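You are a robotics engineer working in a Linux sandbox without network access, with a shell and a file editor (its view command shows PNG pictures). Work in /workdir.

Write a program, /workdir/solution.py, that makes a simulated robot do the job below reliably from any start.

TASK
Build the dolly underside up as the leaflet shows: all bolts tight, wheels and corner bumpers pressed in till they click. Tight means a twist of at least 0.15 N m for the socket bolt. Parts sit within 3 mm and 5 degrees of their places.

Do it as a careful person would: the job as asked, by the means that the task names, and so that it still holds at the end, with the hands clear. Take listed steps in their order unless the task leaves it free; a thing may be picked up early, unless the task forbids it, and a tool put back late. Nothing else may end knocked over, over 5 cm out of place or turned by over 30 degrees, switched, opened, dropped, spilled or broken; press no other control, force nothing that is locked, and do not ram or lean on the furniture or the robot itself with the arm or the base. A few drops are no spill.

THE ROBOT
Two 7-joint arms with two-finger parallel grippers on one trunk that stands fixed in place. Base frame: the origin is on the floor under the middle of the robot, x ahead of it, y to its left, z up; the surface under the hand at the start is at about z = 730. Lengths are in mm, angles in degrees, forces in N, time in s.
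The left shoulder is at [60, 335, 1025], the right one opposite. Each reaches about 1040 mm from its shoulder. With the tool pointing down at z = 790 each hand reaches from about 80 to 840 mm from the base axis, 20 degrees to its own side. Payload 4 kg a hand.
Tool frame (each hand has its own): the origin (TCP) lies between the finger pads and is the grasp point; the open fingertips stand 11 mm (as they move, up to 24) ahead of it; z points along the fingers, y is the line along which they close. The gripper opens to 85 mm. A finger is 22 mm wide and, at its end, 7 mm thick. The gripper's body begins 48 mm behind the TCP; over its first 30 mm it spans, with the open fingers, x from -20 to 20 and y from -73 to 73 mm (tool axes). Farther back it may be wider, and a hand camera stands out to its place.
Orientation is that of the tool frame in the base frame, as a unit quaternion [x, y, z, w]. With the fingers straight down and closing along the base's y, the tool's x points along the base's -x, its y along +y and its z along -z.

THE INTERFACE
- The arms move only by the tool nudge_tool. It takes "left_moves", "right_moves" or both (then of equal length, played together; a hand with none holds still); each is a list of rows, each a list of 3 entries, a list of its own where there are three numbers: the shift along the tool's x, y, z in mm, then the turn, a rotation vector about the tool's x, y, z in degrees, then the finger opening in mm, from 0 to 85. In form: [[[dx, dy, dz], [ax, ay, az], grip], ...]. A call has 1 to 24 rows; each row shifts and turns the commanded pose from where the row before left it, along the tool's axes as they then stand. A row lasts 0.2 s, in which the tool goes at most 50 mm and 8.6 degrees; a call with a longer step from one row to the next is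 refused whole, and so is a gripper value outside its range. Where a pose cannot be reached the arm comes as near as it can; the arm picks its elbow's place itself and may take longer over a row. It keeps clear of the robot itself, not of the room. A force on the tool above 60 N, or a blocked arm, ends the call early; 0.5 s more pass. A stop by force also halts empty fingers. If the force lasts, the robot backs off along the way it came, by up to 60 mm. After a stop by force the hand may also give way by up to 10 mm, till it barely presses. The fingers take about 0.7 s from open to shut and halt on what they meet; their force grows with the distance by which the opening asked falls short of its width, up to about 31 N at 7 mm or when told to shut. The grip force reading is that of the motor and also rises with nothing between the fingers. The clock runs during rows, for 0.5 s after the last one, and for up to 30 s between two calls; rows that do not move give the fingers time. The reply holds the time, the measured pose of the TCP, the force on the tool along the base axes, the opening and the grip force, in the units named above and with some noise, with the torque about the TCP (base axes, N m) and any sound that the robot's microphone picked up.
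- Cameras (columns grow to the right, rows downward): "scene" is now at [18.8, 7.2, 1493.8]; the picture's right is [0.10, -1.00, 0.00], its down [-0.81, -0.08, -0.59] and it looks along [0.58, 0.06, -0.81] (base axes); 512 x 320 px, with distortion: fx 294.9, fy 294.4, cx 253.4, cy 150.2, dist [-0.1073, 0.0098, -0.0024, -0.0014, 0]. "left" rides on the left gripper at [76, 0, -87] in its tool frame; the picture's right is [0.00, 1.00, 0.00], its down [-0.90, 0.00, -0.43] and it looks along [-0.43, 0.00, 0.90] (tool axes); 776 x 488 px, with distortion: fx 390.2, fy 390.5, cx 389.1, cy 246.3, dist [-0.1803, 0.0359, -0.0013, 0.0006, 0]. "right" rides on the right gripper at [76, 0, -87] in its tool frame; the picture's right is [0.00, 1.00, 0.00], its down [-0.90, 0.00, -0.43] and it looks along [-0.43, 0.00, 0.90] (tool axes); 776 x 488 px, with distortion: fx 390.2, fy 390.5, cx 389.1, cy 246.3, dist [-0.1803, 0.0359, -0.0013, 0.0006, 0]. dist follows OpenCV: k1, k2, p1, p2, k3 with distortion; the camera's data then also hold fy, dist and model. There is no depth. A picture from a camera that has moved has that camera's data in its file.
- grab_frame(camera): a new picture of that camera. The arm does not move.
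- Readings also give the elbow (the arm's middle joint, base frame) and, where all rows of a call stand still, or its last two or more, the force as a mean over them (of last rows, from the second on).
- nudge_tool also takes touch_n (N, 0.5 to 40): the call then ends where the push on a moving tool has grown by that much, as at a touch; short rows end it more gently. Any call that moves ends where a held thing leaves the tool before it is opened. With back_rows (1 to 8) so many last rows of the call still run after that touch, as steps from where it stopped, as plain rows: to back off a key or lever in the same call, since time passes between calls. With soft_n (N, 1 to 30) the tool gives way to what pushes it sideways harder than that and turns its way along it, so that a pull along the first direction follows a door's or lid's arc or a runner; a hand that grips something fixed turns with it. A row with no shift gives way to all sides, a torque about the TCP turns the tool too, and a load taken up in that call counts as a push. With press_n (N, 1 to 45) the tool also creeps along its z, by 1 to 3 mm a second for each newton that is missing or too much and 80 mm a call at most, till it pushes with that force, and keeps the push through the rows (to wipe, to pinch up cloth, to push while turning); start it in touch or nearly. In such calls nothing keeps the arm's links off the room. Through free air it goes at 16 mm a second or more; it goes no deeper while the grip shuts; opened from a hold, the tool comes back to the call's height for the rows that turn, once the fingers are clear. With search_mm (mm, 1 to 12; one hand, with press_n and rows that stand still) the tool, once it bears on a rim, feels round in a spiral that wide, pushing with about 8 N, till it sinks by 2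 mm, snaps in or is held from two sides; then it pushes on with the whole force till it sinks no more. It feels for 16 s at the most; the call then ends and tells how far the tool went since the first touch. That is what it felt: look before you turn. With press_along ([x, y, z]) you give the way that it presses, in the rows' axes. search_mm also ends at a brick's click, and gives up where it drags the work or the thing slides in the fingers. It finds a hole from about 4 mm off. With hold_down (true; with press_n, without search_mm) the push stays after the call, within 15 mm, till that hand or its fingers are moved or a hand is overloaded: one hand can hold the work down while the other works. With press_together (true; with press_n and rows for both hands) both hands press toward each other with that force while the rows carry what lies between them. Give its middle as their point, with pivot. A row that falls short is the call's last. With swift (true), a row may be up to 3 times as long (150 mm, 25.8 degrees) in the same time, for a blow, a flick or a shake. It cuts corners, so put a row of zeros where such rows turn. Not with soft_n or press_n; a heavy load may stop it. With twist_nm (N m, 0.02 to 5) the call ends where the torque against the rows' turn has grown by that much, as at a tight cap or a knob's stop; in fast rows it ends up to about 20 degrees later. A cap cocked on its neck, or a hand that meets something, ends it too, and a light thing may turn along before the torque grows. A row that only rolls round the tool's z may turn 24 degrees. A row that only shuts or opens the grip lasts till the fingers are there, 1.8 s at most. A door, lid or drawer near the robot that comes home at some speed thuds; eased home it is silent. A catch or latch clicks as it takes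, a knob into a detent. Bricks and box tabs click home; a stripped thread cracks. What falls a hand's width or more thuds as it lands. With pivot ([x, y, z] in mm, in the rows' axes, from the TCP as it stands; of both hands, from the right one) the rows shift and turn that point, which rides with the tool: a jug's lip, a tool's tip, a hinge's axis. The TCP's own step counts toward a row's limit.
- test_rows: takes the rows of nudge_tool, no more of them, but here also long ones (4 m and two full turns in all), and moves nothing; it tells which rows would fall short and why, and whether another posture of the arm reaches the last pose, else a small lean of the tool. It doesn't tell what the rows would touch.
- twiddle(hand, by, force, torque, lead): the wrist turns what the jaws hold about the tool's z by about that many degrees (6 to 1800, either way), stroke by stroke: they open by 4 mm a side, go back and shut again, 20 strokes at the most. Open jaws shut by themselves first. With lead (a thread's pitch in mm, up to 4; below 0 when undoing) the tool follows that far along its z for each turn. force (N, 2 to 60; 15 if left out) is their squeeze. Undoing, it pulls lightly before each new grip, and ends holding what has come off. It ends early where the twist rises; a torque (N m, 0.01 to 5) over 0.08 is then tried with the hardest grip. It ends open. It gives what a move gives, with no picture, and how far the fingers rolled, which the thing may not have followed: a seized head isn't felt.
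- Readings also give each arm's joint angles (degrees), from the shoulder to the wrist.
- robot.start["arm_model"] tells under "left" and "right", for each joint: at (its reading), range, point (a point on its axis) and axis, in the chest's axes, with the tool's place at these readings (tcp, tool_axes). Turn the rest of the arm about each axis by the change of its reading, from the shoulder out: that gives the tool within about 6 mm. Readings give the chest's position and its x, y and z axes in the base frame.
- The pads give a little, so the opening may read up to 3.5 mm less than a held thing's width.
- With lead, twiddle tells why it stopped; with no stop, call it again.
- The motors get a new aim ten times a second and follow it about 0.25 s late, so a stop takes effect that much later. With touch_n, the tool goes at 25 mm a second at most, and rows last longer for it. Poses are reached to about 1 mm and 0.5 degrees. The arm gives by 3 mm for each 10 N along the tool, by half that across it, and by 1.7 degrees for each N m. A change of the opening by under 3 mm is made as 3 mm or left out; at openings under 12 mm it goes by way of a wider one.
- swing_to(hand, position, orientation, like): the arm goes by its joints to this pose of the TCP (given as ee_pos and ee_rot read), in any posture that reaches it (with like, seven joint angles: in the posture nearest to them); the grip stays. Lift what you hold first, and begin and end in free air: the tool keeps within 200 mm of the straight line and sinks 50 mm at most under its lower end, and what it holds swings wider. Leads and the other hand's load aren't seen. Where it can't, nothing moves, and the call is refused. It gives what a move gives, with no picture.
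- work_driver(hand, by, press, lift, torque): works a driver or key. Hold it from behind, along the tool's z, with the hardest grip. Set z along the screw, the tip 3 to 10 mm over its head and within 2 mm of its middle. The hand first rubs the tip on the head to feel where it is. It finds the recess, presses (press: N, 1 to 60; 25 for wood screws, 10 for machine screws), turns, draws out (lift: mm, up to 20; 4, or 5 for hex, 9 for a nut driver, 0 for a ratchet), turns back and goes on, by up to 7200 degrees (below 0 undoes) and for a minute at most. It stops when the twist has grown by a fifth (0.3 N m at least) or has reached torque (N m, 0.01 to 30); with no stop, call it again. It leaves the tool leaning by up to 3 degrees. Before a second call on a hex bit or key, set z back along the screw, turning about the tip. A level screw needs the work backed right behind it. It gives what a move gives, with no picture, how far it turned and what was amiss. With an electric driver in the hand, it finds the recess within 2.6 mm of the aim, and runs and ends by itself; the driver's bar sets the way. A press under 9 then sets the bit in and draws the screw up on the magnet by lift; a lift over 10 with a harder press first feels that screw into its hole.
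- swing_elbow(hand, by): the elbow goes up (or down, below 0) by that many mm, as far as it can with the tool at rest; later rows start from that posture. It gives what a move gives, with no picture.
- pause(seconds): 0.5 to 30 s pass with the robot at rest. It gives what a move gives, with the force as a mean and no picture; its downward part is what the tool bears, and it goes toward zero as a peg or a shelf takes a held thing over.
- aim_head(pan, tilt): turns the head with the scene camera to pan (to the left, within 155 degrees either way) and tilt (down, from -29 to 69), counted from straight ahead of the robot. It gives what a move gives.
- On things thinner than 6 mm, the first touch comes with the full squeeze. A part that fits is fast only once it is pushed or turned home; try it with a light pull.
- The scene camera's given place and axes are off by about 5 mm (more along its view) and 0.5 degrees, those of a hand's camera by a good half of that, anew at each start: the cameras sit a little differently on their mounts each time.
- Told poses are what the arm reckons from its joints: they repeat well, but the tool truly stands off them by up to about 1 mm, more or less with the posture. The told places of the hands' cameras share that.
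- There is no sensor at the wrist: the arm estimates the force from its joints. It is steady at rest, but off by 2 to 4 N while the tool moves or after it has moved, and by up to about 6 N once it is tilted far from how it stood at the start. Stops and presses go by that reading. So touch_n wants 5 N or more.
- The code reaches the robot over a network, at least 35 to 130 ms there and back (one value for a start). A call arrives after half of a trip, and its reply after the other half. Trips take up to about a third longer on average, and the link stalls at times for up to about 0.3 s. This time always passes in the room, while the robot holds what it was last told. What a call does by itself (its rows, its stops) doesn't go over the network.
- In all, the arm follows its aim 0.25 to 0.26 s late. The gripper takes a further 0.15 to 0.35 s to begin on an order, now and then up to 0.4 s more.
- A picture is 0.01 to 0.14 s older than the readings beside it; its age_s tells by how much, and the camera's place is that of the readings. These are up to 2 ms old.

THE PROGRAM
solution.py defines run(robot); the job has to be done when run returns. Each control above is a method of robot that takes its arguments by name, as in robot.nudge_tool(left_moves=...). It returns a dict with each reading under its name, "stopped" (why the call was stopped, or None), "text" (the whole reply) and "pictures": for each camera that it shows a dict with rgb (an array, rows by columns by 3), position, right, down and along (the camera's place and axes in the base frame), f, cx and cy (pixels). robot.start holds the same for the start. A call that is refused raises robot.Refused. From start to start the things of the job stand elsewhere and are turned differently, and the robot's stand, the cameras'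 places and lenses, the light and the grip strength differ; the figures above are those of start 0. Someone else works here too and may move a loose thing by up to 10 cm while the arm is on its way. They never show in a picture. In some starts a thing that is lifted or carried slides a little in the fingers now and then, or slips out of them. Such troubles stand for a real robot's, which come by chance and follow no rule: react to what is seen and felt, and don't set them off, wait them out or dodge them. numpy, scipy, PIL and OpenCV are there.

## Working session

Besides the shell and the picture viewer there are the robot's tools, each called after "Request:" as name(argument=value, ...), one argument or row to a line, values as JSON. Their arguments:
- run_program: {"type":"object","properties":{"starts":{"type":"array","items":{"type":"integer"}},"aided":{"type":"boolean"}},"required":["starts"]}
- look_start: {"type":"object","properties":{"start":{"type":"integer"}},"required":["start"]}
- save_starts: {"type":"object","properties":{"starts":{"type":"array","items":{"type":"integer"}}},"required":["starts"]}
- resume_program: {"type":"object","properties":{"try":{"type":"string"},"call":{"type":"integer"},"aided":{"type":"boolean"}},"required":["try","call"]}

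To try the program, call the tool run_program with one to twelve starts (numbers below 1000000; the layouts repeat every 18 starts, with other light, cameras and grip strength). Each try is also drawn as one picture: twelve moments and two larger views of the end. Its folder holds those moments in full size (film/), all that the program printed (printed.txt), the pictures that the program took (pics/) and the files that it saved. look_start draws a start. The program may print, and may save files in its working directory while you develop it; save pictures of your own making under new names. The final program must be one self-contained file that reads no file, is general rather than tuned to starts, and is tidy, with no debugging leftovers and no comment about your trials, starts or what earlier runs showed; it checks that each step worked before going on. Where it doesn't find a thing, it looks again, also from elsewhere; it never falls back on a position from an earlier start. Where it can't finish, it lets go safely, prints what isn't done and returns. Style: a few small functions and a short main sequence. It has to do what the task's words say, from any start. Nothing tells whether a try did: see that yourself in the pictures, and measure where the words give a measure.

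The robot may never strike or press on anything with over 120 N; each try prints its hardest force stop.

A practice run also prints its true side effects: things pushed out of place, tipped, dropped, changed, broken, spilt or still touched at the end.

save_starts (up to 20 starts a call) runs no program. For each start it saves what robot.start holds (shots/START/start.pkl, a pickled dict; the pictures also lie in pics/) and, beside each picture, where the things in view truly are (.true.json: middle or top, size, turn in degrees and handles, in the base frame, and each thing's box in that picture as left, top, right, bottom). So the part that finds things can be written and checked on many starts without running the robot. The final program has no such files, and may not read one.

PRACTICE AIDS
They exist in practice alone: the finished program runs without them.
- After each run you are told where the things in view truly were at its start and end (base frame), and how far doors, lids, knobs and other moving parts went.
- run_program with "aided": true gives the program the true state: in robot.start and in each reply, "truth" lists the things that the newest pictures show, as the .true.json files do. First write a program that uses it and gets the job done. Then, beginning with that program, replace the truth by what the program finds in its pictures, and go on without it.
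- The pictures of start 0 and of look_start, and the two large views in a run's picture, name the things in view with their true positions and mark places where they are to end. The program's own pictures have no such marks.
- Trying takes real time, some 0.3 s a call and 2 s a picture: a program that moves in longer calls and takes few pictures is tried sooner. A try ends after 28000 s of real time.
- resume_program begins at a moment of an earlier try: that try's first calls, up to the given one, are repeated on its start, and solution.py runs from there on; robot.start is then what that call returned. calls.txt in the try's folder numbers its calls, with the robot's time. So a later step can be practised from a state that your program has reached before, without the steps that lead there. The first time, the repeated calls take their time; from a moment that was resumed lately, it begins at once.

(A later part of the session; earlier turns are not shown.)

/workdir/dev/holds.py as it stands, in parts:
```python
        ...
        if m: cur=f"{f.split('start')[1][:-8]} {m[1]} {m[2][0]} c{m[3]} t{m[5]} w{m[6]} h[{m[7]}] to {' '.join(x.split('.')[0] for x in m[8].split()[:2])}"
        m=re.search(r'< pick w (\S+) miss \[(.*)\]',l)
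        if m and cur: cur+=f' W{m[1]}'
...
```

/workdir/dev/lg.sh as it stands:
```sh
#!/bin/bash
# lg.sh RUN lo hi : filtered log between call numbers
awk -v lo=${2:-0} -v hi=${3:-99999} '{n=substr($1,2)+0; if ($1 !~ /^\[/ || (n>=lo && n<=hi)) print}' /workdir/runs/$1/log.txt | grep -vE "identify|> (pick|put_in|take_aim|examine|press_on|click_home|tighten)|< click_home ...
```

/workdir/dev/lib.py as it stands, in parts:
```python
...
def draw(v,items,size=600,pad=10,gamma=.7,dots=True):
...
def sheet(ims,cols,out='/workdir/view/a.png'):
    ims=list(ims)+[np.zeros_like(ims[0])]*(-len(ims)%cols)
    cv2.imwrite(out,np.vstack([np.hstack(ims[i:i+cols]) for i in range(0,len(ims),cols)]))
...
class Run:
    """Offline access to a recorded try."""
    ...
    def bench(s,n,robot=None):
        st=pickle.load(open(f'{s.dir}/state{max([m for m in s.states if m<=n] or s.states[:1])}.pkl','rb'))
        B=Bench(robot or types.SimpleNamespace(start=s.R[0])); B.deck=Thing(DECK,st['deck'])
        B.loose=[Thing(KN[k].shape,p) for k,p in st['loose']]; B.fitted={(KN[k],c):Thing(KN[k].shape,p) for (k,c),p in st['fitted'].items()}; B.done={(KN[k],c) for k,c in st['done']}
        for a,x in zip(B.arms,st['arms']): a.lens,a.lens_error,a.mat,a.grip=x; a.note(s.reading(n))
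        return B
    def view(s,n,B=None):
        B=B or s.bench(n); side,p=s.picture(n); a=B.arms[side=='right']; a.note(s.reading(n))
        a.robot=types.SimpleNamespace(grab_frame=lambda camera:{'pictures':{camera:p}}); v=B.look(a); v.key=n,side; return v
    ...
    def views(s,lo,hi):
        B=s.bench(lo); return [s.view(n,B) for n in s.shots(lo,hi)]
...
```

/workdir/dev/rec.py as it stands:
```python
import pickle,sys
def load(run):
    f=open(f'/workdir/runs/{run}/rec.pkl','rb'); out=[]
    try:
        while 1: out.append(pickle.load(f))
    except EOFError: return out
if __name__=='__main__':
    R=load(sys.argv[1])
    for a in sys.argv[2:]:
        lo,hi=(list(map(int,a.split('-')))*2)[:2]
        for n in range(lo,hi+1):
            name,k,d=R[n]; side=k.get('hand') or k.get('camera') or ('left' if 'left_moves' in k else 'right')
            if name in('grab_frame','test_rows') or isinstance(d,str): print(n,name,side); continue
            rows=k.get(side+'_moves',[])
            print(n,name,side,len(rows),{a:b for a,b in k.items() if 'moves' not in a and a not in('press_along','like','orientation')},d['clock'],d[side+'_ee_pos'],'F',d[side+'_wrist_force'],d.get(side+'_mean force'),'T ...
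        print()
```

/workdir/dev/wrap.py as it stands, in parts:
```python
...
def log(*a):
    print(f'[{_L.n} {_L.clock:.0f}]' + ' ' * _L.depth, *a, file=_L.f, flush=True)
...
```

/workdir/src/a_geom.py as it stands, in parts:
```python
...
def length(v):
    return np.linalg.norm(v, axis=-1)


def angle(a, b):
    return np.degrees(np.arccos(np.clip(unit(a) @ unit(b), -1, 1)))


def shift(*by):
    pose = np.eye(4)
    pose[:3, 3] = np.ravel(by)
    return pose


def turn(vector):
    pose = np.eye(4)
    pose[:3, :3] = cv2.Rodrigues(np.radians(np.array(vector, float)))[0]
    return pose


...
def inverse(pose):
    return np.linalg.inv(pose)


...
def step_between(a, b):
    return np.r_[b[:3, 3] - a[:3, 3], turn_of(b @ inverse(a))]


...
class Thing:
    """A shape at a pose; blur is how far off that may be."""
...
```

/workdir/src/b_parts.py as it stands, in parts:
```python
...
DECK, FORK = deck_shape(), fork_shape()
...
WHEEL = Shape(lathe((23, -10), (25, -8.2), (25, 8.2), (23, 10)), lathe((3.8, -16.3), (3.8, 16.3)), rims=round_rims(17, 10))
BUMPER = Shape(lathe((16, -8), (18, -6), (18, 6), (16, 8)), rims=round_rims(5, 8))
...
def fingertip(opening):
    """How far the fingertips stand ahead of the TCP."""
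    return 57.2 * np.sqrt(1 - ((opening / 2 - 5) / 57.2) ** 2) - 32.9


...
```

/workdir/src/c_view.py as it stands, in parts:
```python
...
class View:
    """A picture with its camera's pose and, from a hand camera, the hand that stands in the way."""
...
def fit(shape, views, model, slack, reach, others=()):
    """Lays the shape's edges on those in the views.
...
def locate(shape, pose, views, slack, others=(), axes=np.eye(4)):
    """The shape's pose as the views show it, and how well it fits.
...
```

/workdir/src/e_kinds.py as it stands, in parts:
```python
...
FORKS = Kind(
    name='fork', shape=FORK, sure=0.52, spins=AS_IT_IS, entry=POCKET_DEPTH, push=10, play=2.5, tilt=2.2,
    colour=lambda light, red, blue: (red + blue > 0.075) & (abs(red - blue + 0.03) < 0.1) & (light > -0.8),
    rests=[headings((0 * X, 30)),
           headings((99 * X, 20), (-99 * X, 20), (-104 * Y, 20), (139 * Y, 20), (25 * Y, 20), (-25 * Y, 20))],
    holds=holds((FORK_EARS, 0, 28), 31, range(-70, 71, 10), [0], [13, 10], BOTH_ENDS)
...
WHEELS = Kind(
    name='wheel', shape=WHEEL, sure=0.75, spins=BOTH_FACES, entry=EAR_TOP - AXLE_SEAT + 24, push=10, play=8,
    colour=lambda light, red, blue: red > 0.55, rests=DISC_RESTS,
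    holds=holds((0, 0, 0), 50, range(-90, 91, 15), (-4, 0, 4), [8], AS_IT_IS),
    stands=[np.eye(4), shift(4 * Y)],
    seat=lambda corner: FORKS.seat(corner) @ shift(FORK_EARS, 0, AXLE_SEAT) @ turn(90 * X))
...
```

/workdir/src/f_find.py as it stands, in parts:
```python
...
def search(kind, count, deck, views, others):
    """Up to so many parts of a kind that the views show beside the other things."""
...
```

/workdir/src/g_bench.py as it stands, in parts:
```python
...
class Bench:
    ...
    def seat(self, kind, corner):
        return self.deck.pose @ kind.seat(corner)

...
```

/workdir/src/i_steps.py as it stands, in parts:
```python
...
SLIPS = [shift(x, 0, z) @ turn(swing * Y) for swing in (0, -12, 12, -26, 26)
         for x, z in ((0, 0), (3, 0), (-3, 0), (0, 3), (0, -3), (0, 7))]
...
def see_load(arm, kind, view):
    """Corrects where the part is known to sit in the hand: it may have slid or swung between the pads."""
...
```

```bash
cd /workdir; dev/lg.sh 022_start40 590 660 | grep -v "{} "; dev/lg.sh 022_start40 760 775;  cat > /tmp/t.py <<'EOF'
exec(open('/workdir/dev/lib.py').read())
r=Run('022_start40'); B=r.bench(997); p=[p for p in B.loose if p.shape is BUMPER][0]
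print(inverse(B.deck.pose)@p.pose)
W=r.views(998,1003)+r.views(765,772)+r.views(776,782)
sheet([draw(v,[(BUMPER,p.pose)],size=400,pad=130) for v in W[:6]],3)
EOF
python /tmp/t.py; python - <<'EOF'
import re,glob
for f in sorted(glob.glob('/workdir/runs/022*/log.txt')):
    out=[];on=False
    for l in open(f):
        l=re.sub(r' +',' ',l).replace('[ ','[')
        if '> install' in l: on='bumper' in l
        if on and '< pick' in l: out.append('\n   pick'+re.search(r' w (\S+)',l)[1])
        if on and '> pick' in l: tl=re.search(r'tilt (\S+)',l)[1]
        if on and "'press_n': 16" in l: out.append(('S' if 'search' in l else tl+' P')+re.search(r' w (\S+)',l)[1]+(re.search(r'touch: (\[.*?\])',l)[1] if 'touch: [' in l else ''))
        if on and 'snap' in l: out.append('snap')
        if on and '< seated bumper' in l: out.append(' '.join(l.split()[5:11]))
    print(f[-10:-8],' '.join(out))
EOF
```

```text
[595 1540] < seated wheel False 2 0.22 [-2.9 -0. 5.1 0.3 -0.3 -0.5] 0.18 0.22
[595 1540] stock wh[323.7 538.5 758.8]/1 wh[648.6 545.9 758.6]/1 bu[511.4 -137.1 750.5]/2 bu[365.8 -230.1 750.9]/3 bu[500.6 -235. 751.1]/4 bu[437.3 -307.7 746.9]/35
[595 1540] > install wheel (-1,-1)
[595 1540] < choose Plan(left 5.0 at [323.7 538.5 758.8] tilt 60>30 w50 hold [0. 0. 12.7] to [477. 45.1 789.1])
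[604 1562] < examine [324.6 537.9 759.9]/1
[607 1567] left {'touch_n': 10} [319.6, 547.7, 775.2] F [0.0, 0.6, 0.2] w 64.1 stops so far: 1
[608 1568] left {'touch_n': 10} [319.0, 548.5, 766.8] F [0.1, -0.4, -0.9] w 64.1 stops so far: 1
[610 1572] left {'touch_n': 20} [318.6, 548.2, 786.9] F [-1.5, 1.1, -2.0] w 49.6 stops so far: 1
[610 1572] < pick w 49.6 miss [0.1 0. 1.1]
[611 1572] test_rows left hand would fall short: row 8, 9, 10, 11, 12, 13, 14, 15, 16, 17 (row 8: joint 4 at its end (1 is at the shoulder); short by 25.0 mm and 11.0 degrees; another posture of the a
[615 1581] held wheel 0.69 0.69 [0.5 -0.4 -1.3 -0.1 -1.6 0.2]
[615 1581] locate deck 0.61 [-0. -0. -0.4 -0. 0. -0. ]
[617 1584] left {'touch_n': 10} [470.0, 45.0, 834.9] F [-1.9, 0.6, 1.2] w 49.6 stops so far: 1
[618 1588] left {'press_n': 10} [470.9, 44.6, 833.6] F [-4.1, 2.3, 9.1] w 49.6 stops so far: 1
[619 1595] left {'press_n': 10, 'search_mm': 3} [467.1, 41.0, 813.3] F [-0.6, 1.6, 2.3] w 49.6 went: [-3.8, -3.6, -20.3] | stops so far: 1 | stop: it sank and bears again, or is held from two sides; t
[623 1597] held wheel 0.62 0.71 [0.3 0.1 -0.2 0.1 -0.1 -0.2]
[623 1597] locate deck 0.61 [-0.1 -0.1 -0.1 -0.1 0. -0.1]
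[625 1600] left {'touch_n': 10} [469.9, 44.9, 835.4] F [-0.4, 1.2, 0.9] w 49.6 stops so far: 1
[626 1605] left {'press_n': 10} [470.0, 44.5, 833.4] F [-1.8, 3.0, 10.1] w 49.6 stops so far: 1
[627 1612] left {'press_n': 10, 'search_mm': 5} [465.9, 40.9, 813.0] F [-2.3, 1.5, 0.7] w 49.6 went: [-4.1, -3.6, -20.1] | stops so far: 1 | stop: it sank and bears again, or is held from two sides; t
[628 1613] TROUBLE the wheel does not go in
[628 1613] > recover (wheel,(-1,-1)) 25
[628 1613] > lay_down left [420.3 -150.1 767.4]
[631 1618] left {'touch_n': 8} [413.3, -150.2, 778.0] F [-1.0, -0.7, 3.7] w 49.6 stops so far: 1
[760 1783] left {'touch_n': 10} [368.5, -228.9, 780.3] F [-1.4, 0.2, 0.7] w 47.3 stops so far: 1
[761 1784] left {'touch_n': 10} [366.6, -229.4, 771.1] F [-1.1, -0.3, 0.2] w 47.3 stops so far: 1
[762 1786] left {} [366.7, -230.3, 771.4] F [-0.8, 0.2, 0.5] w 33.3 stops so far: 1
[763 1788] left {'touch_n': 20} [366.9, -230.3, 791.0] F [-0.8, 0.8, -0.3] w 33.3 stops so far: 1
[763 1788] < pick w 33.3 miss [1. 0. 0.]
[765 1791] left {} [633.6, 7.7, 815.6] F [-1.7, 1.5, 0.3] w 33.3 stops so far: 1
[766 1791] held bumper 0.54 0.64 [0.6 -0.3 -1.7 -0. 6.9 -0.2]
[766 1791] locate deck 0.72 [-0.7 -0.8 -0.1 0. -0.1 -0.1]
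[768 1798] left {} [554.8, 7.4, 845.7] F [-0.3, 0.6, -0.1] w 33.3 stops so far: 1
[769 1799] left {} [633.2, 7.4, 813.0] F [-1.0, 0.9, -1.0] w 33.3 stops so far: 1
[770 1799] held bumper 0.57 0.67 [0.8 -0.2 -1.4 1.4 2.8 0.2]
[770 1799] locate deck 0.66 [-0.5 -1. -0.1 0.1 0.2 -0.2]
[771 1801] left {} [632.1, 6.1, 808.6] F [-0.5, 0.6, 1.3] w 33.3 stops so far: 1
[772 1802] left {'touch_n': 10} [632.2, 6.2, 804.8] F [-2.0, 2.3, 6.1] w 33.6 stops so far: 1
[773 1806] left {'press_n': 16} [632.9, 3.1, 792.7] F [-4.8, -0.1, 14.1] w 34.7 stops so far: 1
[774 1817] left {'press_n': 16, 'search_mm': 3} [638.7, -7.4, 784.8] F [-2.2, 0.4, 3.1] w 34.7 went: [5.7, -10.3, -7.7] | stops so far: 1 | stop: it sank and bears again, or is held from two sides; th
[775 1818] left {} [638.6, -7.4, 784.6] F [-2.8, 0.9, 2.5] w 49.3 stops so far: 1
[[   0.97   -0.01    0.25  107.11]
 [   0.25   -0.01   -0.97 -169.71]
 [   0.02    1.     -0.01   -0.17]
 [   0.      0.      0.      1.  ]]
36 
   pick34.4 3>0 P35.2 True 2 0.84 [0.4 -0.1 1.4 snap 
   pick34.4 3>0 P35.2 True 2 0.75 [0.9 -0.7 1.4 snap 
   pick34.4 3>0 P35.6 False 2 0.79 [1.1 -0.8 6.6 True 2 0.88 [1.2 -0.2 6.8 snap 
   pick34.0 2>0 P34.8 True 2 0.75 [0.5 -1.1 1.5 snap
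37 
   pick34.1 32>30 P35.5 True 2 0.88 [-0.4 -0. 1. snap 
   pick34.1 18>15 P35.5 True 2 0.77 [1.5 0.7 1.2 snap 
   pick33.1 3>0 P34.8 True 2 0.75 [0.4 -0. 1.7 snap 
   pick33.1 3>0 P34.8 S34.8[-1.9, -3.2, -13.4] True 2 0.76 [1.4 0.7 1.3 snap
38 
   pick33.7 32>30 P35.9 True 2 0.90 [1.7 -0.8 1.2 snap 
   pick34.0 12>15 P35.9 True 2 0.85 [1.9 -0.6 1.9 snap 
   pick33.7 3>0 P35.5 False 2 0.51 [1.6 1.9 8.7 False 2 0.51 [1.8 1.9 8.2 
   pick34.8 12>15 P34.8 S34.8[-3.9, -2.3, -13.4] True 2 0.72 [1.4 -0.6 1.7 snap 
   pick33.7 13>15 P35.5 True 2 0.80 [1.4 -0.5 1. snap
40 
   pick33.3 4>0 P34.7 S34.7[5.7, -10.3, -7.7] False 2 0.24 [-0.6 0.2 -2.1 False 2 0.27 [-0.5 0.5 -2. 
   pick34.4 3>0 P36.1 True 2 0.75 [0.2 -0.3 0.9 snap 
   pick33.9 3>0 P35.6 True 2 0.70 [1.3 -0.6 1.4 snap 
   pick33.9 32>0 P35.3 True 2 0.84 [0.7 -0.6 1.1 snap False 2 0.13 [1.5 -1.4 -0.4 False 2 0.13 [1. -2. 0.2 False 2 0.14 [0.5 -2.1 -0.3 False 2 0.14 [1.3 -1.6 -0.5 False 2 0.14 [1.1 -2. 4.3 False 2 0.13 [0.6 -1.7 4.4 False 2 0.17 [0.9 -1.8 -0.6
41 
   pick34.4 4>0 P34.7 True 2 0.75 [-0. -1.4 1.3 snap 
   pick34.4 3>0 P36.0 True 2 0.71 [2.1 -0.7 1.2 snap 
   pick34.4 3>0 P36.0 True 2 0.69 [0.7 -0. 1.3 snap 
   pick34.4 4>0 P36.0 True 2 0.72 [1. 0.3 2. snap
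43 
   pick34.0 3>0 P34.9 True 2 0.81 [1.3 -1.1 1.3 snap 
   pick34.3 3>0 P35.5 True 2 0.74 [0.3 -0.9 1.3 snap 
   pick34.3 3>0 P36.0 True 2 0.69 [0.5 -0.6 1.8 snap 
   pick33.7 3>0 P34.9 True 2 0.80 [2. -0.2 1.2 snap
45 
   pick34.4 29>30 P35.9 True 2 0.89 [0.8 -0.7 1.7 snap 
   pick34.0 10>15 P35.5 True 2 0.66 [1.7 -1.2 2.4 snap 
   pick33.6 3>0 P34.8 snap 
   pick34.0 33>30 P35.5 True 2 0.86 [1.1 -0.4 1.8 snap
47 
   pick34.3 3>0 P35.6 True 2 0.79 [0.2 -0.9 2.2 snap 
   pick34.3 3>0 P34.8 True 2 0.75 [0.8 -1.5 1.8 snap 
   pick33.5 3>0 P34.8 S34.8[-2.3, -1.6, -7.2] False 2 0.35 [2.7 0.8 3.9 True 2 0.47 [4.3 1. 7.7 snap 
   pick34.1 3>0 P34.8 True 2 0.85 [1.2 -0.4 1.7 snap
49 
   pick34.1 3>0 P35.6 True 2 0.78 [0.3 -0.3 1.1 snap 
   pick34.1 2>0 P36.1 True 2 0.68 [1.1 -1.3 1.3 snap 
   pick34.1 3>0 P35.6 True 2 0.77 [0.7 -0.6 2. snap 
   pick34.3 13>15 P35.6 True 2 0.78 [1.6 0. 0.9 snap
50 
   pick34.0 2>0 P35.2 True 2 0.75 [1.8 -0.5 1.8 snap 
   pick33.5 3>0 P34.8 True 2 0.65 [0.9 -0.1 1.2 snap 
   pick34.0 4>0 P34.8 True 2 0.78 [1.4 -0.9 1.2 snap 
   pick34.0 36>0 P35.6 True 2 0.69 [2.5 0.3 1.5 snap
52 
   pick34.3 3>0 P35.7 True 2 0.76 [1.1 -1.3 1.6 snap 
   pick34.0 2>0 P34.7 True 2 0.73 [1.3 0. 1. snap 
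   pick34.3 4>0 P36.0 True 2 0.75 [0.5 -0.4 1.6 snap 
   pick34.0 3>0 P34.7 True 2 0.80 [0.4 -0.4 1.2 snap
53 
   pick33.6 29>0 P34.8 True 2 0.69 [0.8 -0.2 1.8 snap 
   pick34.4 3>0 P35.5 True 2 0.71 [2.3 -0.3 0.9 snap 
   pick34.4 28>0 P35.5 True 2 0.75 [-0.2 -0.9 2.4 snap 
   pick34.4 13>15 P34.8 True 2 0.65 [2.7 0.7 2.8 snap
```

View /workdir/view/a.png

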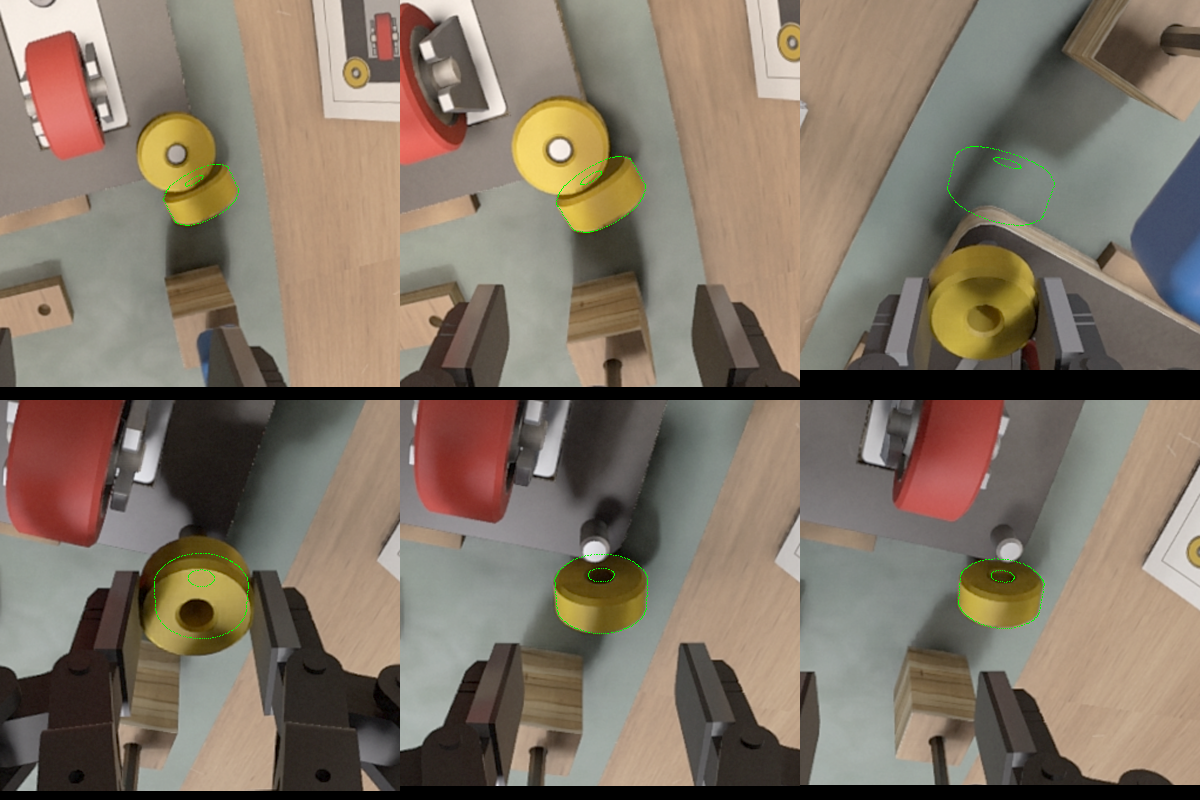

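```bash
cd /workdir; grep -h "held bumper" runs/022_start{37,38,40,47,45}/log.txt; cat > /tmp/t.py <<'EOF'
exec(open('/workdir/dev/lib.py').read())
ims=[]
for run,n in (('022_start40',766),('022_start40',770),('022_start38',706),('022_start47',696),('022_start47',699),('022_start36',921)):
    r=Run(run); B=r.bench(n); v=r.view(n,B); arm=B.arms[v.key[1]=='right']
    base=arm.pose@shift(0,0,20)@turn(180*Y)
    for sq in (1,arm.opening/36):
        S=np.diag([1,sq,1,1]); F=[]
        for sw in range(-40,41,8):
            for x in (-3,0,3):
              for z in (-3,0,3):
                F.append(locate(BUMPER,arm.pose@shift(x,0,20+z)@turn((180+sw)*Y)@S,[v],(2.5,.5,2.5,1.5,8,1.5),axes=arm.pose))
        F.sort(key=lambda e:-e[1]); p,m=F[0]
        print(run,n,round(sq,2),[(round(m,2),step_between(inverse(arm.pose)@base,inverse(arm.pose)@p@inverse(S)).round(1)[[0,2,4]].tolist()) for p,m in F[:12:4]])
        ims.append(draw(v,[(BUMPER,p)],size=300,pad=20))
sheet(ims,4)
EOF
python /tmp/t.py
```

```text
[591 1535]    held bumper 0.85 0.86 [ 1.2 -0.4 -0.1  0.5  0.6  0.3]
[625 1588]    held bumper 0.70 0.75 [ 0.7  0.4  0.5 -0.1  2.6  0.1]
[661 1639]    held bumper 0.49 0.75 [ 1.3 -0.4 -2.1  0.8  7.8  0.3]
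[664 1640]    held bumper 0.55 0.73 [ 0.3  0.  -0.5  0.6  1.1 -0. ]
[698 1691]    held bumper 0.57 0.75 [ 2.2  0.5 -2.6 -0.6  7.1 -0. ]
[701 1693]    held bumper 0.72 0.73 [ 0.1 -0.  -0.3 -0.7 -0.1  0.4]
[637 1623]    held bumper 0.84 0.86 [-0.2 -0.6 -0.8 -0.4  0.4  0. ]
[672 1683]    held bumper 0.85 0.85 [-0.4 -0.6  0.5 -0.4 -0.5 -0. ]
[706 1736]    held bumper 0.79 0.79 [-0.8 -0.6  1.3  0.7 -1.2  0.2]
[788 1831]    held bumper 0.47 0.68 [ 1.8 -0.7 -3.3 -0.5  4.9  0. ]
[791 1833]    held bumper 0.72 0.72 [ 0.2 -0.  -0.3 -0.1  0.3  0. ]
[823 1884]    held bumper 0.75 0.76 [-0.1 -0.7  0.3  0.2  0.8 -0. ]
[766 1791]    held bumper 0.54 0.64 [ 0.6 -0.3 -1.7 -0.   6.9 -0.2]
[770 1799]    held bumper 0.57 0.67 [ 0.8 -0.2 -1.4  1.4  2.8  0.2]
[852 1902]    held bumper 0.82 0.82 [-0.3  0.1  2.4 -0.1 -0.2  0.4]
[885 1951]    held bumper 0.67 0.71 [ 0.2 -0.3  0.3 -0.1  3.9  0.2]
[888 1953]    held bumper 0.66 0.72 [ 0.  -0.   0.  -0.1 -0.1  0.1]
[921 1997]    held bumper 0.76 0.76 [ 1.1  0.1 -0.2  0.3 -1.7  0. ]
[626 1715]    held bumper 0.65 0.68 [ 0.3  0.3 -0.  -0.2  3.7 -0.2]
[629 1717]    held bumper 0.65 0.73 [ 0.3 -0.  -0.5 -0.2  0.8 -0.3]
[660 1760]    held bumper 0.70 0.72 [ 0.5  0.3 -0.8 -0.1  4.3  0.1]
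[663 1761]    held bumper 0.67 0.73 [ 0.   0.  -0.1 -0.3 -0.1 -0. ]
[696 1808]    held bumper 0.56 0.68 [ 1.3  0.5 -1.9 -0.4  5.6  0. ]
[699 1810]    held bumper 0.57 0.68 [ 0.8  0.1 -1.2 -0.2  2.3 -0.2]
[792 1924]    held bumper 0.56 0.69 [ 1.5  0.2 -2.  -0.5  5.4  0.2]
[795 1926]    held bumper 0.62 0.72 [-0.3  0.1  0.3 -0.1 -0.9  0.2]
[621 1680]    held bumper 0.88 0.88 [-0.1  0.   0.2 -0.1  1.1 -0.5]
[655 1732]    held bumper 0.80 0.81 [ 0.8  0.1  0.  -0.4  1.5 -0.2]
[689 1783]    held bumper 0.56 0.72 [ 1.1  0.  -1.2  0.1  6.2  0.1]
[692 1785]    held bumper 0.59 0.72 [-0.2  0.   0.2 -0.  -0.6 -0.1]
[712 1815]    held bumper 0.79 0.81 [ 1.4  0.2 -0.1 -0.  -0.3  0.1]
022_start40 766 1 [(np.float64(0.82), [-1.5, 3.4, -0.9]), (np.float64(0.81), [-1.5, 3.4, -0.7]), (np.float64(0.81), [-1.6, 3.5, -0.8])]
022_start40 766 0.92 [(np.float64(0.63), [1.6, -1.6, 6.8]), (np.float64(0.62), [1.9, -2.1, 7.7]), (np.float64(0.58), [-0.5, 2.0, 0.2])]
022_start40 770 1 [(np.float64(0.88), [-1.6, 3.5, -0.8]), (np.float64(0.87), [-1.7, 3.6, -0.7]), (np.float64(0.87), [-1.6, 3.6, -0.8])]
022_start40 770 0.92 [(np.float64(0.67), [2.2, -2.7, 8.9]), (np.float64(0.6), [-0.5, 2.1, -0.1]), (np.float64(0.59), [-0.0, 1.4, 0.5])]
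022_start38 706 1 [(np.float64(0.72), [-2.7, 4.1, -2.5]), (np.float64(0.72), [-2.7, 4.1, -2.3]), (np.float64(0.71), [-2.6, 4.0, -2.1])]
022_start38 706 0.94 [(np.float64(0.8), [-1.0, 1.7, -1.3]), (np.float64(0.79), [-1.0, 1.7, -1.1]), (np.float64(0.79), [-1.0, 1.6, -1.2])]
022_start47 696 1 [(np.float64(0.82), [-1.1, 2.1, -1.6]), (np.float64(0.82), [-1.1, 2.0, -1.5]), (np.float64(0.81), [-1.1, 2.0, -1.4])]
022_start47 696 0.93 [(np.float64(0.68), [1.8, -2.4, 5.7]), (np.float64(0.56), [-0.0, 0.6, -0.8]), (np.float64(0.56), [0.0, 0.6, -1.0])]
022_start47 699 1 [(np.float64(0.85), [-1.0, 2.0, -1.5]), (np.float64(0.84), [-1.2, 2.2, -1.8]), (np.float64(0.84), [-1.2, 2.2, -1.8])]
022_start47 699 0.93 [(np.float64(0.69), [2.5, -3.5, 8.0]), (np.float64(0.58), [-0.1, 0.7, -1.1]), (np.float64(0.58), [-0.1, 0.7, -1.0])]
022_start36 921 1 [(np.float64(0.85), [-1.8, 3.2, -1.1]), (np.float64(0.85), [-1.8, 3.3, -1.2]), (np.float64(0.84), [-1.8, 3.3, -1.3])]
022_start36 921 0.96 [(np.float64(0.72), [-0.4, 1.2, 1.6]), (np.float64(0.71), [-0.4, 1.2, 0.7]), (np.float64(0.71), [-0.5, 1.4, 0.6])]
```

View /workdir/view/a.png

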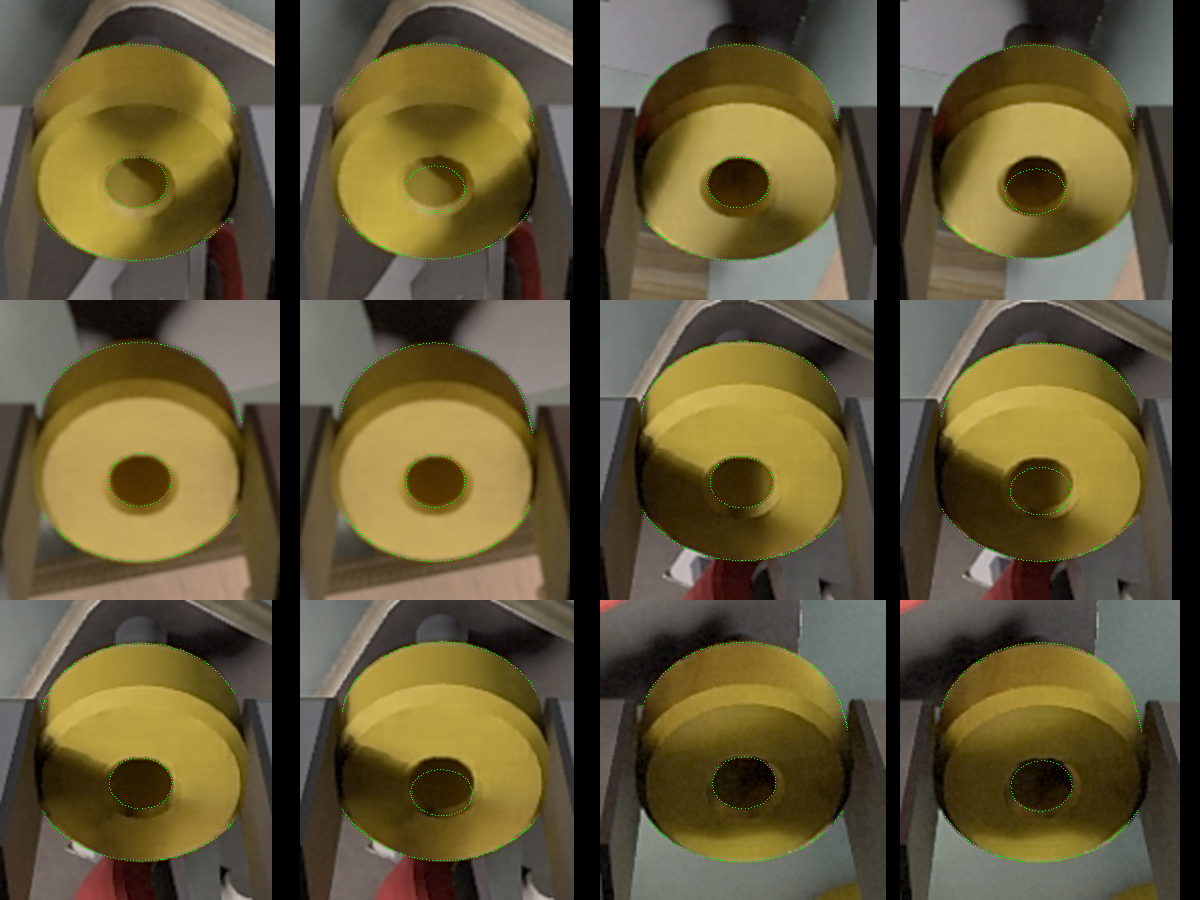

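```bash
cd /workdir; cat > /tmp/t.py <<'EOF'
exec(open('/workdir/dev/lib.py').read())
import re
data=[]
for f in sorted(glob.glob('/workdir/runs/022*/log.txt'))+sorted(glob.glob('/workdir/runs/018_start{}/log.txt'.format('3[01]'))):
    run=f.split('/')[-2]; r=None; cur=None
    for l in open(f):
        l=re.sub(r' +',' ',l).replace('[ ','[')
        m=re.search(r'> pick Plan\((\w+) \S+ at .*tilt (\d+)>(\d+) w34 hold \[(.*?)\]',l)
        if m: cur=m
        m=re.search(r'< pick w (\S+) miss \[(.*)\]',l)
        if m: miss=np.array(m[2].split(),float)
        m=re.search(r'^\[(\d+).*held bumper',l)
        if m and cur:
            if int(cur[3])==0 and int(cur[2])<6:
                r=r or Run(run); n=int(m[1]); B=r.bench(n); v=r.view(n,B); arm=B.arms[v.key[1]=='right']
                data.append((run,n,v,arm.pose,arm.opening,np.array(cur[4].split(),float)+miss))
            cur=None
pickle.dump([(a,b,{k:x for k,x in vars(c).items()},d,e,f) for a,b,c,d,e,f in data],open('/tmp/held.pkl','wb'))
for run,n,v,T,w,p in data:
    best=[]
    for sy in np.arange(.9,1.02,.02):
        def model(s,_): return T@shift(p+s[:3])@turn((180+s[3])*Y)@np.diag([1+s[4]/18,sy+s[5]/18,1+s[6]/18,1])
        s,m=fit(BUMPER,[v],model,(1,.5,.3,.5,.5,.3,.5),2); best.append((m,s,sy))
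    m,s,sy=max(best,key=lambda e:e[0]); print(run,n,w,'m %.2f'%m,s[:4],'dia x %.1f y %.1f thick %.1f'%(36+2*s[4],36*sy+2*s[5],16*(1+s[6]/18)))
EOF
python /tmp/t.py
```

```text
022_start36 857 34.4 m 0.87 [ 1.06 -0.46  0.14 -0.22] dia x 35.0 y 34.5 thick 15.5
022_start36 890 34.4 m 0.78 [ 0.55 -0.29  0.08 -0.19] dia x 35.4 y 34.6 thick 15.7
022_start36 921 34.4 m 0.83 [ 0.56 -0.43  0.13 -0.21] dia x 35.2 y 34.8 thick 15.7
022_start36 1009 34.0 m 0.81 [ 1.04 -0.45  0.15 -0.28] dia x 35.3 y 34.2 thick 15.6
022_start37 661 33.1 m 0.83 [ 0.23 -0.45  0.06 -0.07] dia x 35.2 y 34.4 thick 15.8
022_start37 698 33.1 m 0.80 [ 0.57  0.5   0.09 -0.18] dia x 35.4 y 34.4 thick 15.6
022_start38 706 33.7 m 0.78 [-0.03 -0.6   0.1  -0.37] dia x 35.6 y 33.8 thick 15.6
022_start40 766 33.3 m 0.79 [-0.19 -0.32  0.04 -0.13] dia x 35.1 y 34.5 thick 15.7
022_start40 852 34.4 m 0.87 [ 1.38  0.13  0.17 -0.19] dia x 35.0 y 34.2 thick 15.6
022_start40 885 33.9 m 0.78 [ 0.56 -0.32  0.1  -0.11] dia x 35.2 y 34.3 thick 15.7
022_start41 673 34.4 m 0.76 [ 0.42  0.05  0.09 -0.14] dia x 34.9 y 33.8 thick 15.6
022_start41 707 34.4 m 0.76 [ 0.15  0.08  0.05 -0.28] dia x 35.8 y 34.5 thick 15.6
022_start41 738 34.4 m 0.75 [ 0.69  0.08  0.14 -0.21] dia x 35.4 y 34.6 thick 15.6
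022_start41 771 35.6 m 0.80 [ 0.54 -0.05  0.12 -0.22] dia x 35.1 y 35.7 thick 15.6
022_start43 737 34.0 m 0.85 [ 0.17  0.12  0.1  -0.28] dia x 35.3 y 34.8 thick 15.6
022_start43 770 34.3 m 0.77 [ 0.21 -0.15  0.09 -0.24] dia x 35.7 y 34.7 thick 15.6
022_start43 801 34.3 m 0.81 [ 0.35 -0.2   0.08 -0.15] dia x 35.3 y 34.3 thick 15.7
022_start43 834 33.7 m 0.88 [-0.68  0.15  0.03 -0.17] dia x 35.2 y 34.9 thick 15.7
022_start45 689 33.6 m 0.84 [ 0.55  0.12  0.08 -0.12] dia x 35.2 y 34.5 thick 15.7
022_start47 626 34.3 m 0.78 [ 0.38  0.35  0.11 -0.19] dia x 35.3 y 34.8 thick 15.6
022_start47 660 34.3 m 0.81 [ 0.13  0.31  0.09 -0.29] dia x 35.5 y 34.8 thick 15.6
022_start47 696 33.5 m 0.78 [ 0.23  0.54  0.09 -0.26] dia x 35.5 y 34.9 thick 15.6
022_start47 792 34.1 m 0.76 [ 0.11  0.18  0.08 -0.25] dia x 35.6 y 35.6 thick 15.6
022_start49 627 34.1 m 0.86 [ 0.24  0.03  0.12 -0.2 ] dia x 35.1 y 34.6 thick 15.7
022_start49 660 34.1 m 0.77 [-0.18  0.04  0.07 -0.28] dia x 35.6 y 34.1 thick 15.6
022_start49 691 34.1 m 0.82 [ 0.5   0.01  0.07 -0.23] dia x 35.5 y 33.9 thick 15.6
022_start50 578 34.0 m 0.70 [ 0.56  0.05  0.03 -0.16] dia x 35.7 y 34.1 thick 15.8
022_start50 612 33.5 m 0.71 [-0.97 -0.55  0.03 -0.29] dia x 35.6 y 34.5 thick 15.6
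022_start50 645 34.0 m 0.77 [ 1.04  0.04  0.13 -0.08] dia x 35.2 y 34.2 thick 15.7
022_start52 661 34.3 m 0.73 [ 0.45 -0.07  0.12 -0.14] dia x 35.2 y 34.8 thick 15.7
022_start52 695 34.0 m 0.82 [ 0.36 -0.11  0.05 -0.2 ] dia x 35.6 y 34.6 thick 15.7
022_start52 730 34.3 m 0.84 [ 0.35 -0.21  0.12 -0.2 ] dia x 35.2 y 34.7 thick 15.6
022_start52 761 34.3 m 0.86 [-0.04 -0.24  0.07 -0.16] dia x 35.4 y 34.9 thick 15.7
022_start53 640 34.4 m 0.73 [-0.47  0.05  0.05 -0.35] dia x 35.8 y 34.8 thick 15.5
018_start30 582 32.4 m 0.76 [ 0.18 -0.    0.11 -0.33] dia x 35.7 y 33.2 thick 15.5
018_start30 614 32.4 m 0.69 [ 0.68 -0.17  0.09 -0.09] dia x 35.1 y 32.4 thick 15.6
018_start30 679 31.6 m 0.86 [ 1.08 -0.05  0.11 -0.19] dia x 35.0 y 32.5 thick 15.6
018_start31 586 31.6 m 0.80 [ 0.65 -0.16  0.12  0.06] dia x 34.8 y 32.0 thick 15.8
018_start31 608 32.0 m 0.75 [ 0.69 -0.65  0.11 -0.16] dia x 35.5 y 32.2 thick 15.7
018_start31 631 31.6 m 0.78 [ 0.11 -0.21  0.12 -0.41] dia x 35.2 y 31.8 thick 15.4
018_start31 713 32.0 m 0.84 [-0.65 -0.2   0.07 -0.38] dia x 35.6 y 32.3 thick 15.5
```

```bash
cd /workdir; cat > /tmp/t.py <<'EOF'
exec(open('/workdir/dev/lib.py').read())
data=pickle.load(open('/tmp/held.pkl','rb'))
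for name,sq in (('old',lambda w:np.diag([1,w/36,1,1])),('new',lambda w:np.diag([.98,(w+35)/72,.98,1])),('new2',lambda w:np.diag([.98,(w+35.5)/72,.97,1]))):
  out=[]
  for run,n,d,T,w,p in data:
    if run<'022': continue
    v=View.__new__(View); vars(v).update(d); squash=sq(w)
    pads, expected = T @ shift((fingertip(w) - 4) * Z), T@shift(p)@turn(180*Y) @ squash
    fits = [locate(BUMPER, pads @ slip @ inverse(pads) @ expected, [v], (2.5, 0.5, 2.5, 1.5, 8, 1.5), axes=T) for slip in SLIPS]
    held, match = max(fits, key=lambda entry: entry[1] - length(step_between(expected@inverse(squash), entry[0]@inverse(squash)) / (80, 80, 80, 250, 250, 250)))
    s=step_between(inverse(T)@expected@inverse(squash),inverse(T)@held@inverse(squash)); out.append([*s[[0,1,2,4]],match])
  out=np.array(out); print(name,'mean',out.mean(0),'sd',out.std(0),'max',abs(out).max(0))
  if name=='new': print(out.round(1).tolist())
EOF
python /tmp/t.py
```

```text
old mean [ 0.04 -0.06  0.36  2.15  0.72] sd [0.83 0.27 1.45 2.91 0.04] max [2.13 0.56 2.88 7.78 0.82]
new mean [ 0.24 -0.06  0.25 -1.07  0.82] sd [0.41 0.28 0.51 0.67 0.04] max [0.92 0.59 1.52 2.4  0.9 ]
[[0.5, -0.4, 0.9, -0.6, 0.9], [0.5, -0.3, 0.2, -1.3, 0.8], [0.4, -0.4, 0.5, -0.5, 0.9], [0.5, -0.4, 1.0, -1.8, 0.9], [0.4, -0.5, -0.1, 0.2, 0.8], [0.9, 0.5, -0.4, -0.5, 0.8], [-0.4, -0.6, 0.8, -2.2, 0.8], [-0.2, -0.3, 0.1, 0.1, 0.8], [0.6, 0.1, 1.4, -0.9, 0.9], [0.3, -0.3, 0.6, -0.5, 0.8], [-0.7, -0.0, 1.5, -0.7, 0.8], [0.4, 0.1, -0.2, -1.6, 0.8], [0.4, 0.1, 0.7, -2.1, 0.8], [0.6, -0.1, 0.1, -0.2, 0.8], [0.1, 0.1, 0.2, -1.1, 0.9], [0.5, -0.2, -0.3, -1.6, 0.8], [-0.1, -0.2, 0.7, -1.1, 0.8], [-0.4, 0.1, -0.3, -0.2, 0.9], [0.6, 0.1, 0.0, -0.2, 0.8], [0.3, 0.3, 0.3, -0.7, 0.8], [0.2, 0.3, 0.1, -1.6, 0.8], [0.6, 0.5, -0.3, -1.3, 0.8], [0.6, 0.3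, -0.5, -1.7, 0.8], [-0.1, 0.0, 0.7, -0.9, 0.9], [-0.5, 0.0, 0.5, -2.2, 0.8], [0.2, 0.1, 0.4, -1.2, 0.8], [0.7, 0.0, -0.1, -2.4, 0.8], [-0.6, -0.5, -0.4, -1.4, 0.8], [0.6, 0.0, 0.7, -1.0, 0.8], [0.2, -0.0, 0.4, -0.7, 0.8], [0.6, -0.1, -0.3, -1.3, 0.9], [0.2, -0.2, 0.4, -0.7, 0.9], [0.2, -0.2, -0.2, -0.8, 0.9], [-0.1, 0.0, -0.3, -1.8, 0.8]]
new2 mean [ 0.16 -0.06  0.33 -1.21  0.83] sd [0.38 0.28 0.5  0.68 0.05] max [0.75 0.58 1.48 2.86 0.91]
```

```bash
cd /workdir; python - <<'EOF'
import re,glob
for f in sorted(glob.glob('/workdir/runs/022*/log.txt'))+sorted(glob.glob('/workdir/runs/018*/log.txt')):
    out=[];on=False
    for l in open(f):
        l=re.sub(r' +',' ',l).replace('[ ','[')
        if '> install' in l: on='wheel' in l
        if on and '> pick' in l: out.append('\n   '+l.split()[0][1:]+' '+re.search(r'Plan\((\w)',l)[1]+re.search(r'tilt (\S+)',l)[1]+' '+re.search(r'hold \[(\S+)',l)[1])
        if on and '< pick' in l: out.append(l.split('miss')[1].strip())
        if on and 'held wheel' in l: v=re.search(r'held wheel \S+ (\S+) \[(.*)\]',l); a=v[2].split(); out.append(f'H{v[1]}({a[0]},{a[2]},{a[4]})')
        if on and "'press_n': 10" in l: out.append(('S' if 'search' in l else 'P')+(re.search(r'touch: (\[.*?\])',l)[1] if 'touch: [' in l else re.search(r'F (\[.*?\])',l)[1]))
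        if on and 'TROUBLE' in l: out.append('T')
    t=' '.join(out)
    print(f[-18:-8],'\n'.join(x for x in t.split('\n') if 'S[' in x or f.endswith('40/log.txt')), t.count(' P['))
EOF
cat > /tmp/t.py <<'EOF'
exec(open('/workdir/dev/lib.py').read())
ims=[]
for run,n in (('022_start40',615),('022_start40',623)):
    r=Run(run); B=r.bench(n); v=r.view(n,B); arm=B.arms[v.key[1]=='right']
    h=[h for h in WHEELS.holds if abs(h.pose[0,3])<1e-6 and abs(angle(h.pose[:3,2],-Z)-60)<1]
    best=[]
    for hh in h:
        arm.load=Thing(WHEEL,hh.pose)
        try: see_load(arm,WHEELS,v); best.append(arm.load.pose); print(n,arm.pose@arm.load.pose)
        except Trouble: pass
    ims.append(draw(v,[(WHEEL,arm.pose@best[-1]),(FORK,B.seat(FORKS,(-1,-1)))],size=600,pad=40))
sheet(ims,2)
EOF
python /tmp/t.py
```

```text
22_start36  4
22_start37    441 l31>60 0. [0.3 0. 0.3] H0.86(1.,-0.9,0.4) P[1.5, -1.0, 9.1] S[-2.0, 4.1, -19.7] H0.86(0.,0.,0.1) P[0.4, 0.8, 9.6]  5
22_start38  4
22_start40 
   470 l41>30 0. [0.2 0. -0.1] H0.65(0.8,-0.5,0.6) P[-4.5, 4.5, 9.3] 
   505 r31>60 0. [-0.1 0. 0.2] H0.85(0.5,-0.1,0.5) P[-0.7, 1.1, 8.8] T 
   604 l61>30 0. [0.1 0. 1.1] H0.69(0.5,-1.3,-1.6) P[-4.1, 2.3, 9.1] S[-3.8, -3.6, -20.3] H0.71(0.3,-0.2,-0.1) P[-1.8, 3.0, 10.1] S[-4.1, -3.6, -20.1] T 
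   694 l1>0 0. [0.5 0. 0.4] H0.83(-0.,-0.5,-0.6) P[-2.8, 2.7, 10.3] 
   726 l61>30 0. [-0.3 0. 0.2] H0.84(-1.,-0.5,-0.6) P[-2.5, 0.8, 9.3] 6
22_start41  4
22_start43  4
22_start45  4
22_start47  4
22_start49  4
22_start50  4
22_start52    581 l45>45 0. [0.2 0. 0.2] H0.85(-0.9,0.4,0.9) P[1.7, 0.1, 9.7] S[-2.9, 0.4, -33.2]  4
22_start53  4
18_start18  4
18_start22  4
18_start23  0
18_start25  4
18_start26  4
18_start27  0
18_start28  4
18_start30  4
18_start31  4
18_start32  4
18_start33  4
18_start35  4
615 [[ -0.02  -0.01  -1.   478.15]
 [ -0.01  -1.     0.01  44.47]
 [ -1.     0.01   0.02 837.03]
 [  0.     0.     0.     1.  ]]
623 [[  0.     0.01  -1.   478.45]
 [ -0.    -1.    -0.01  44.82]
 [ -1.     0.    -0.   835.99]
 [  0.     0.     0.     1.  ]]
```

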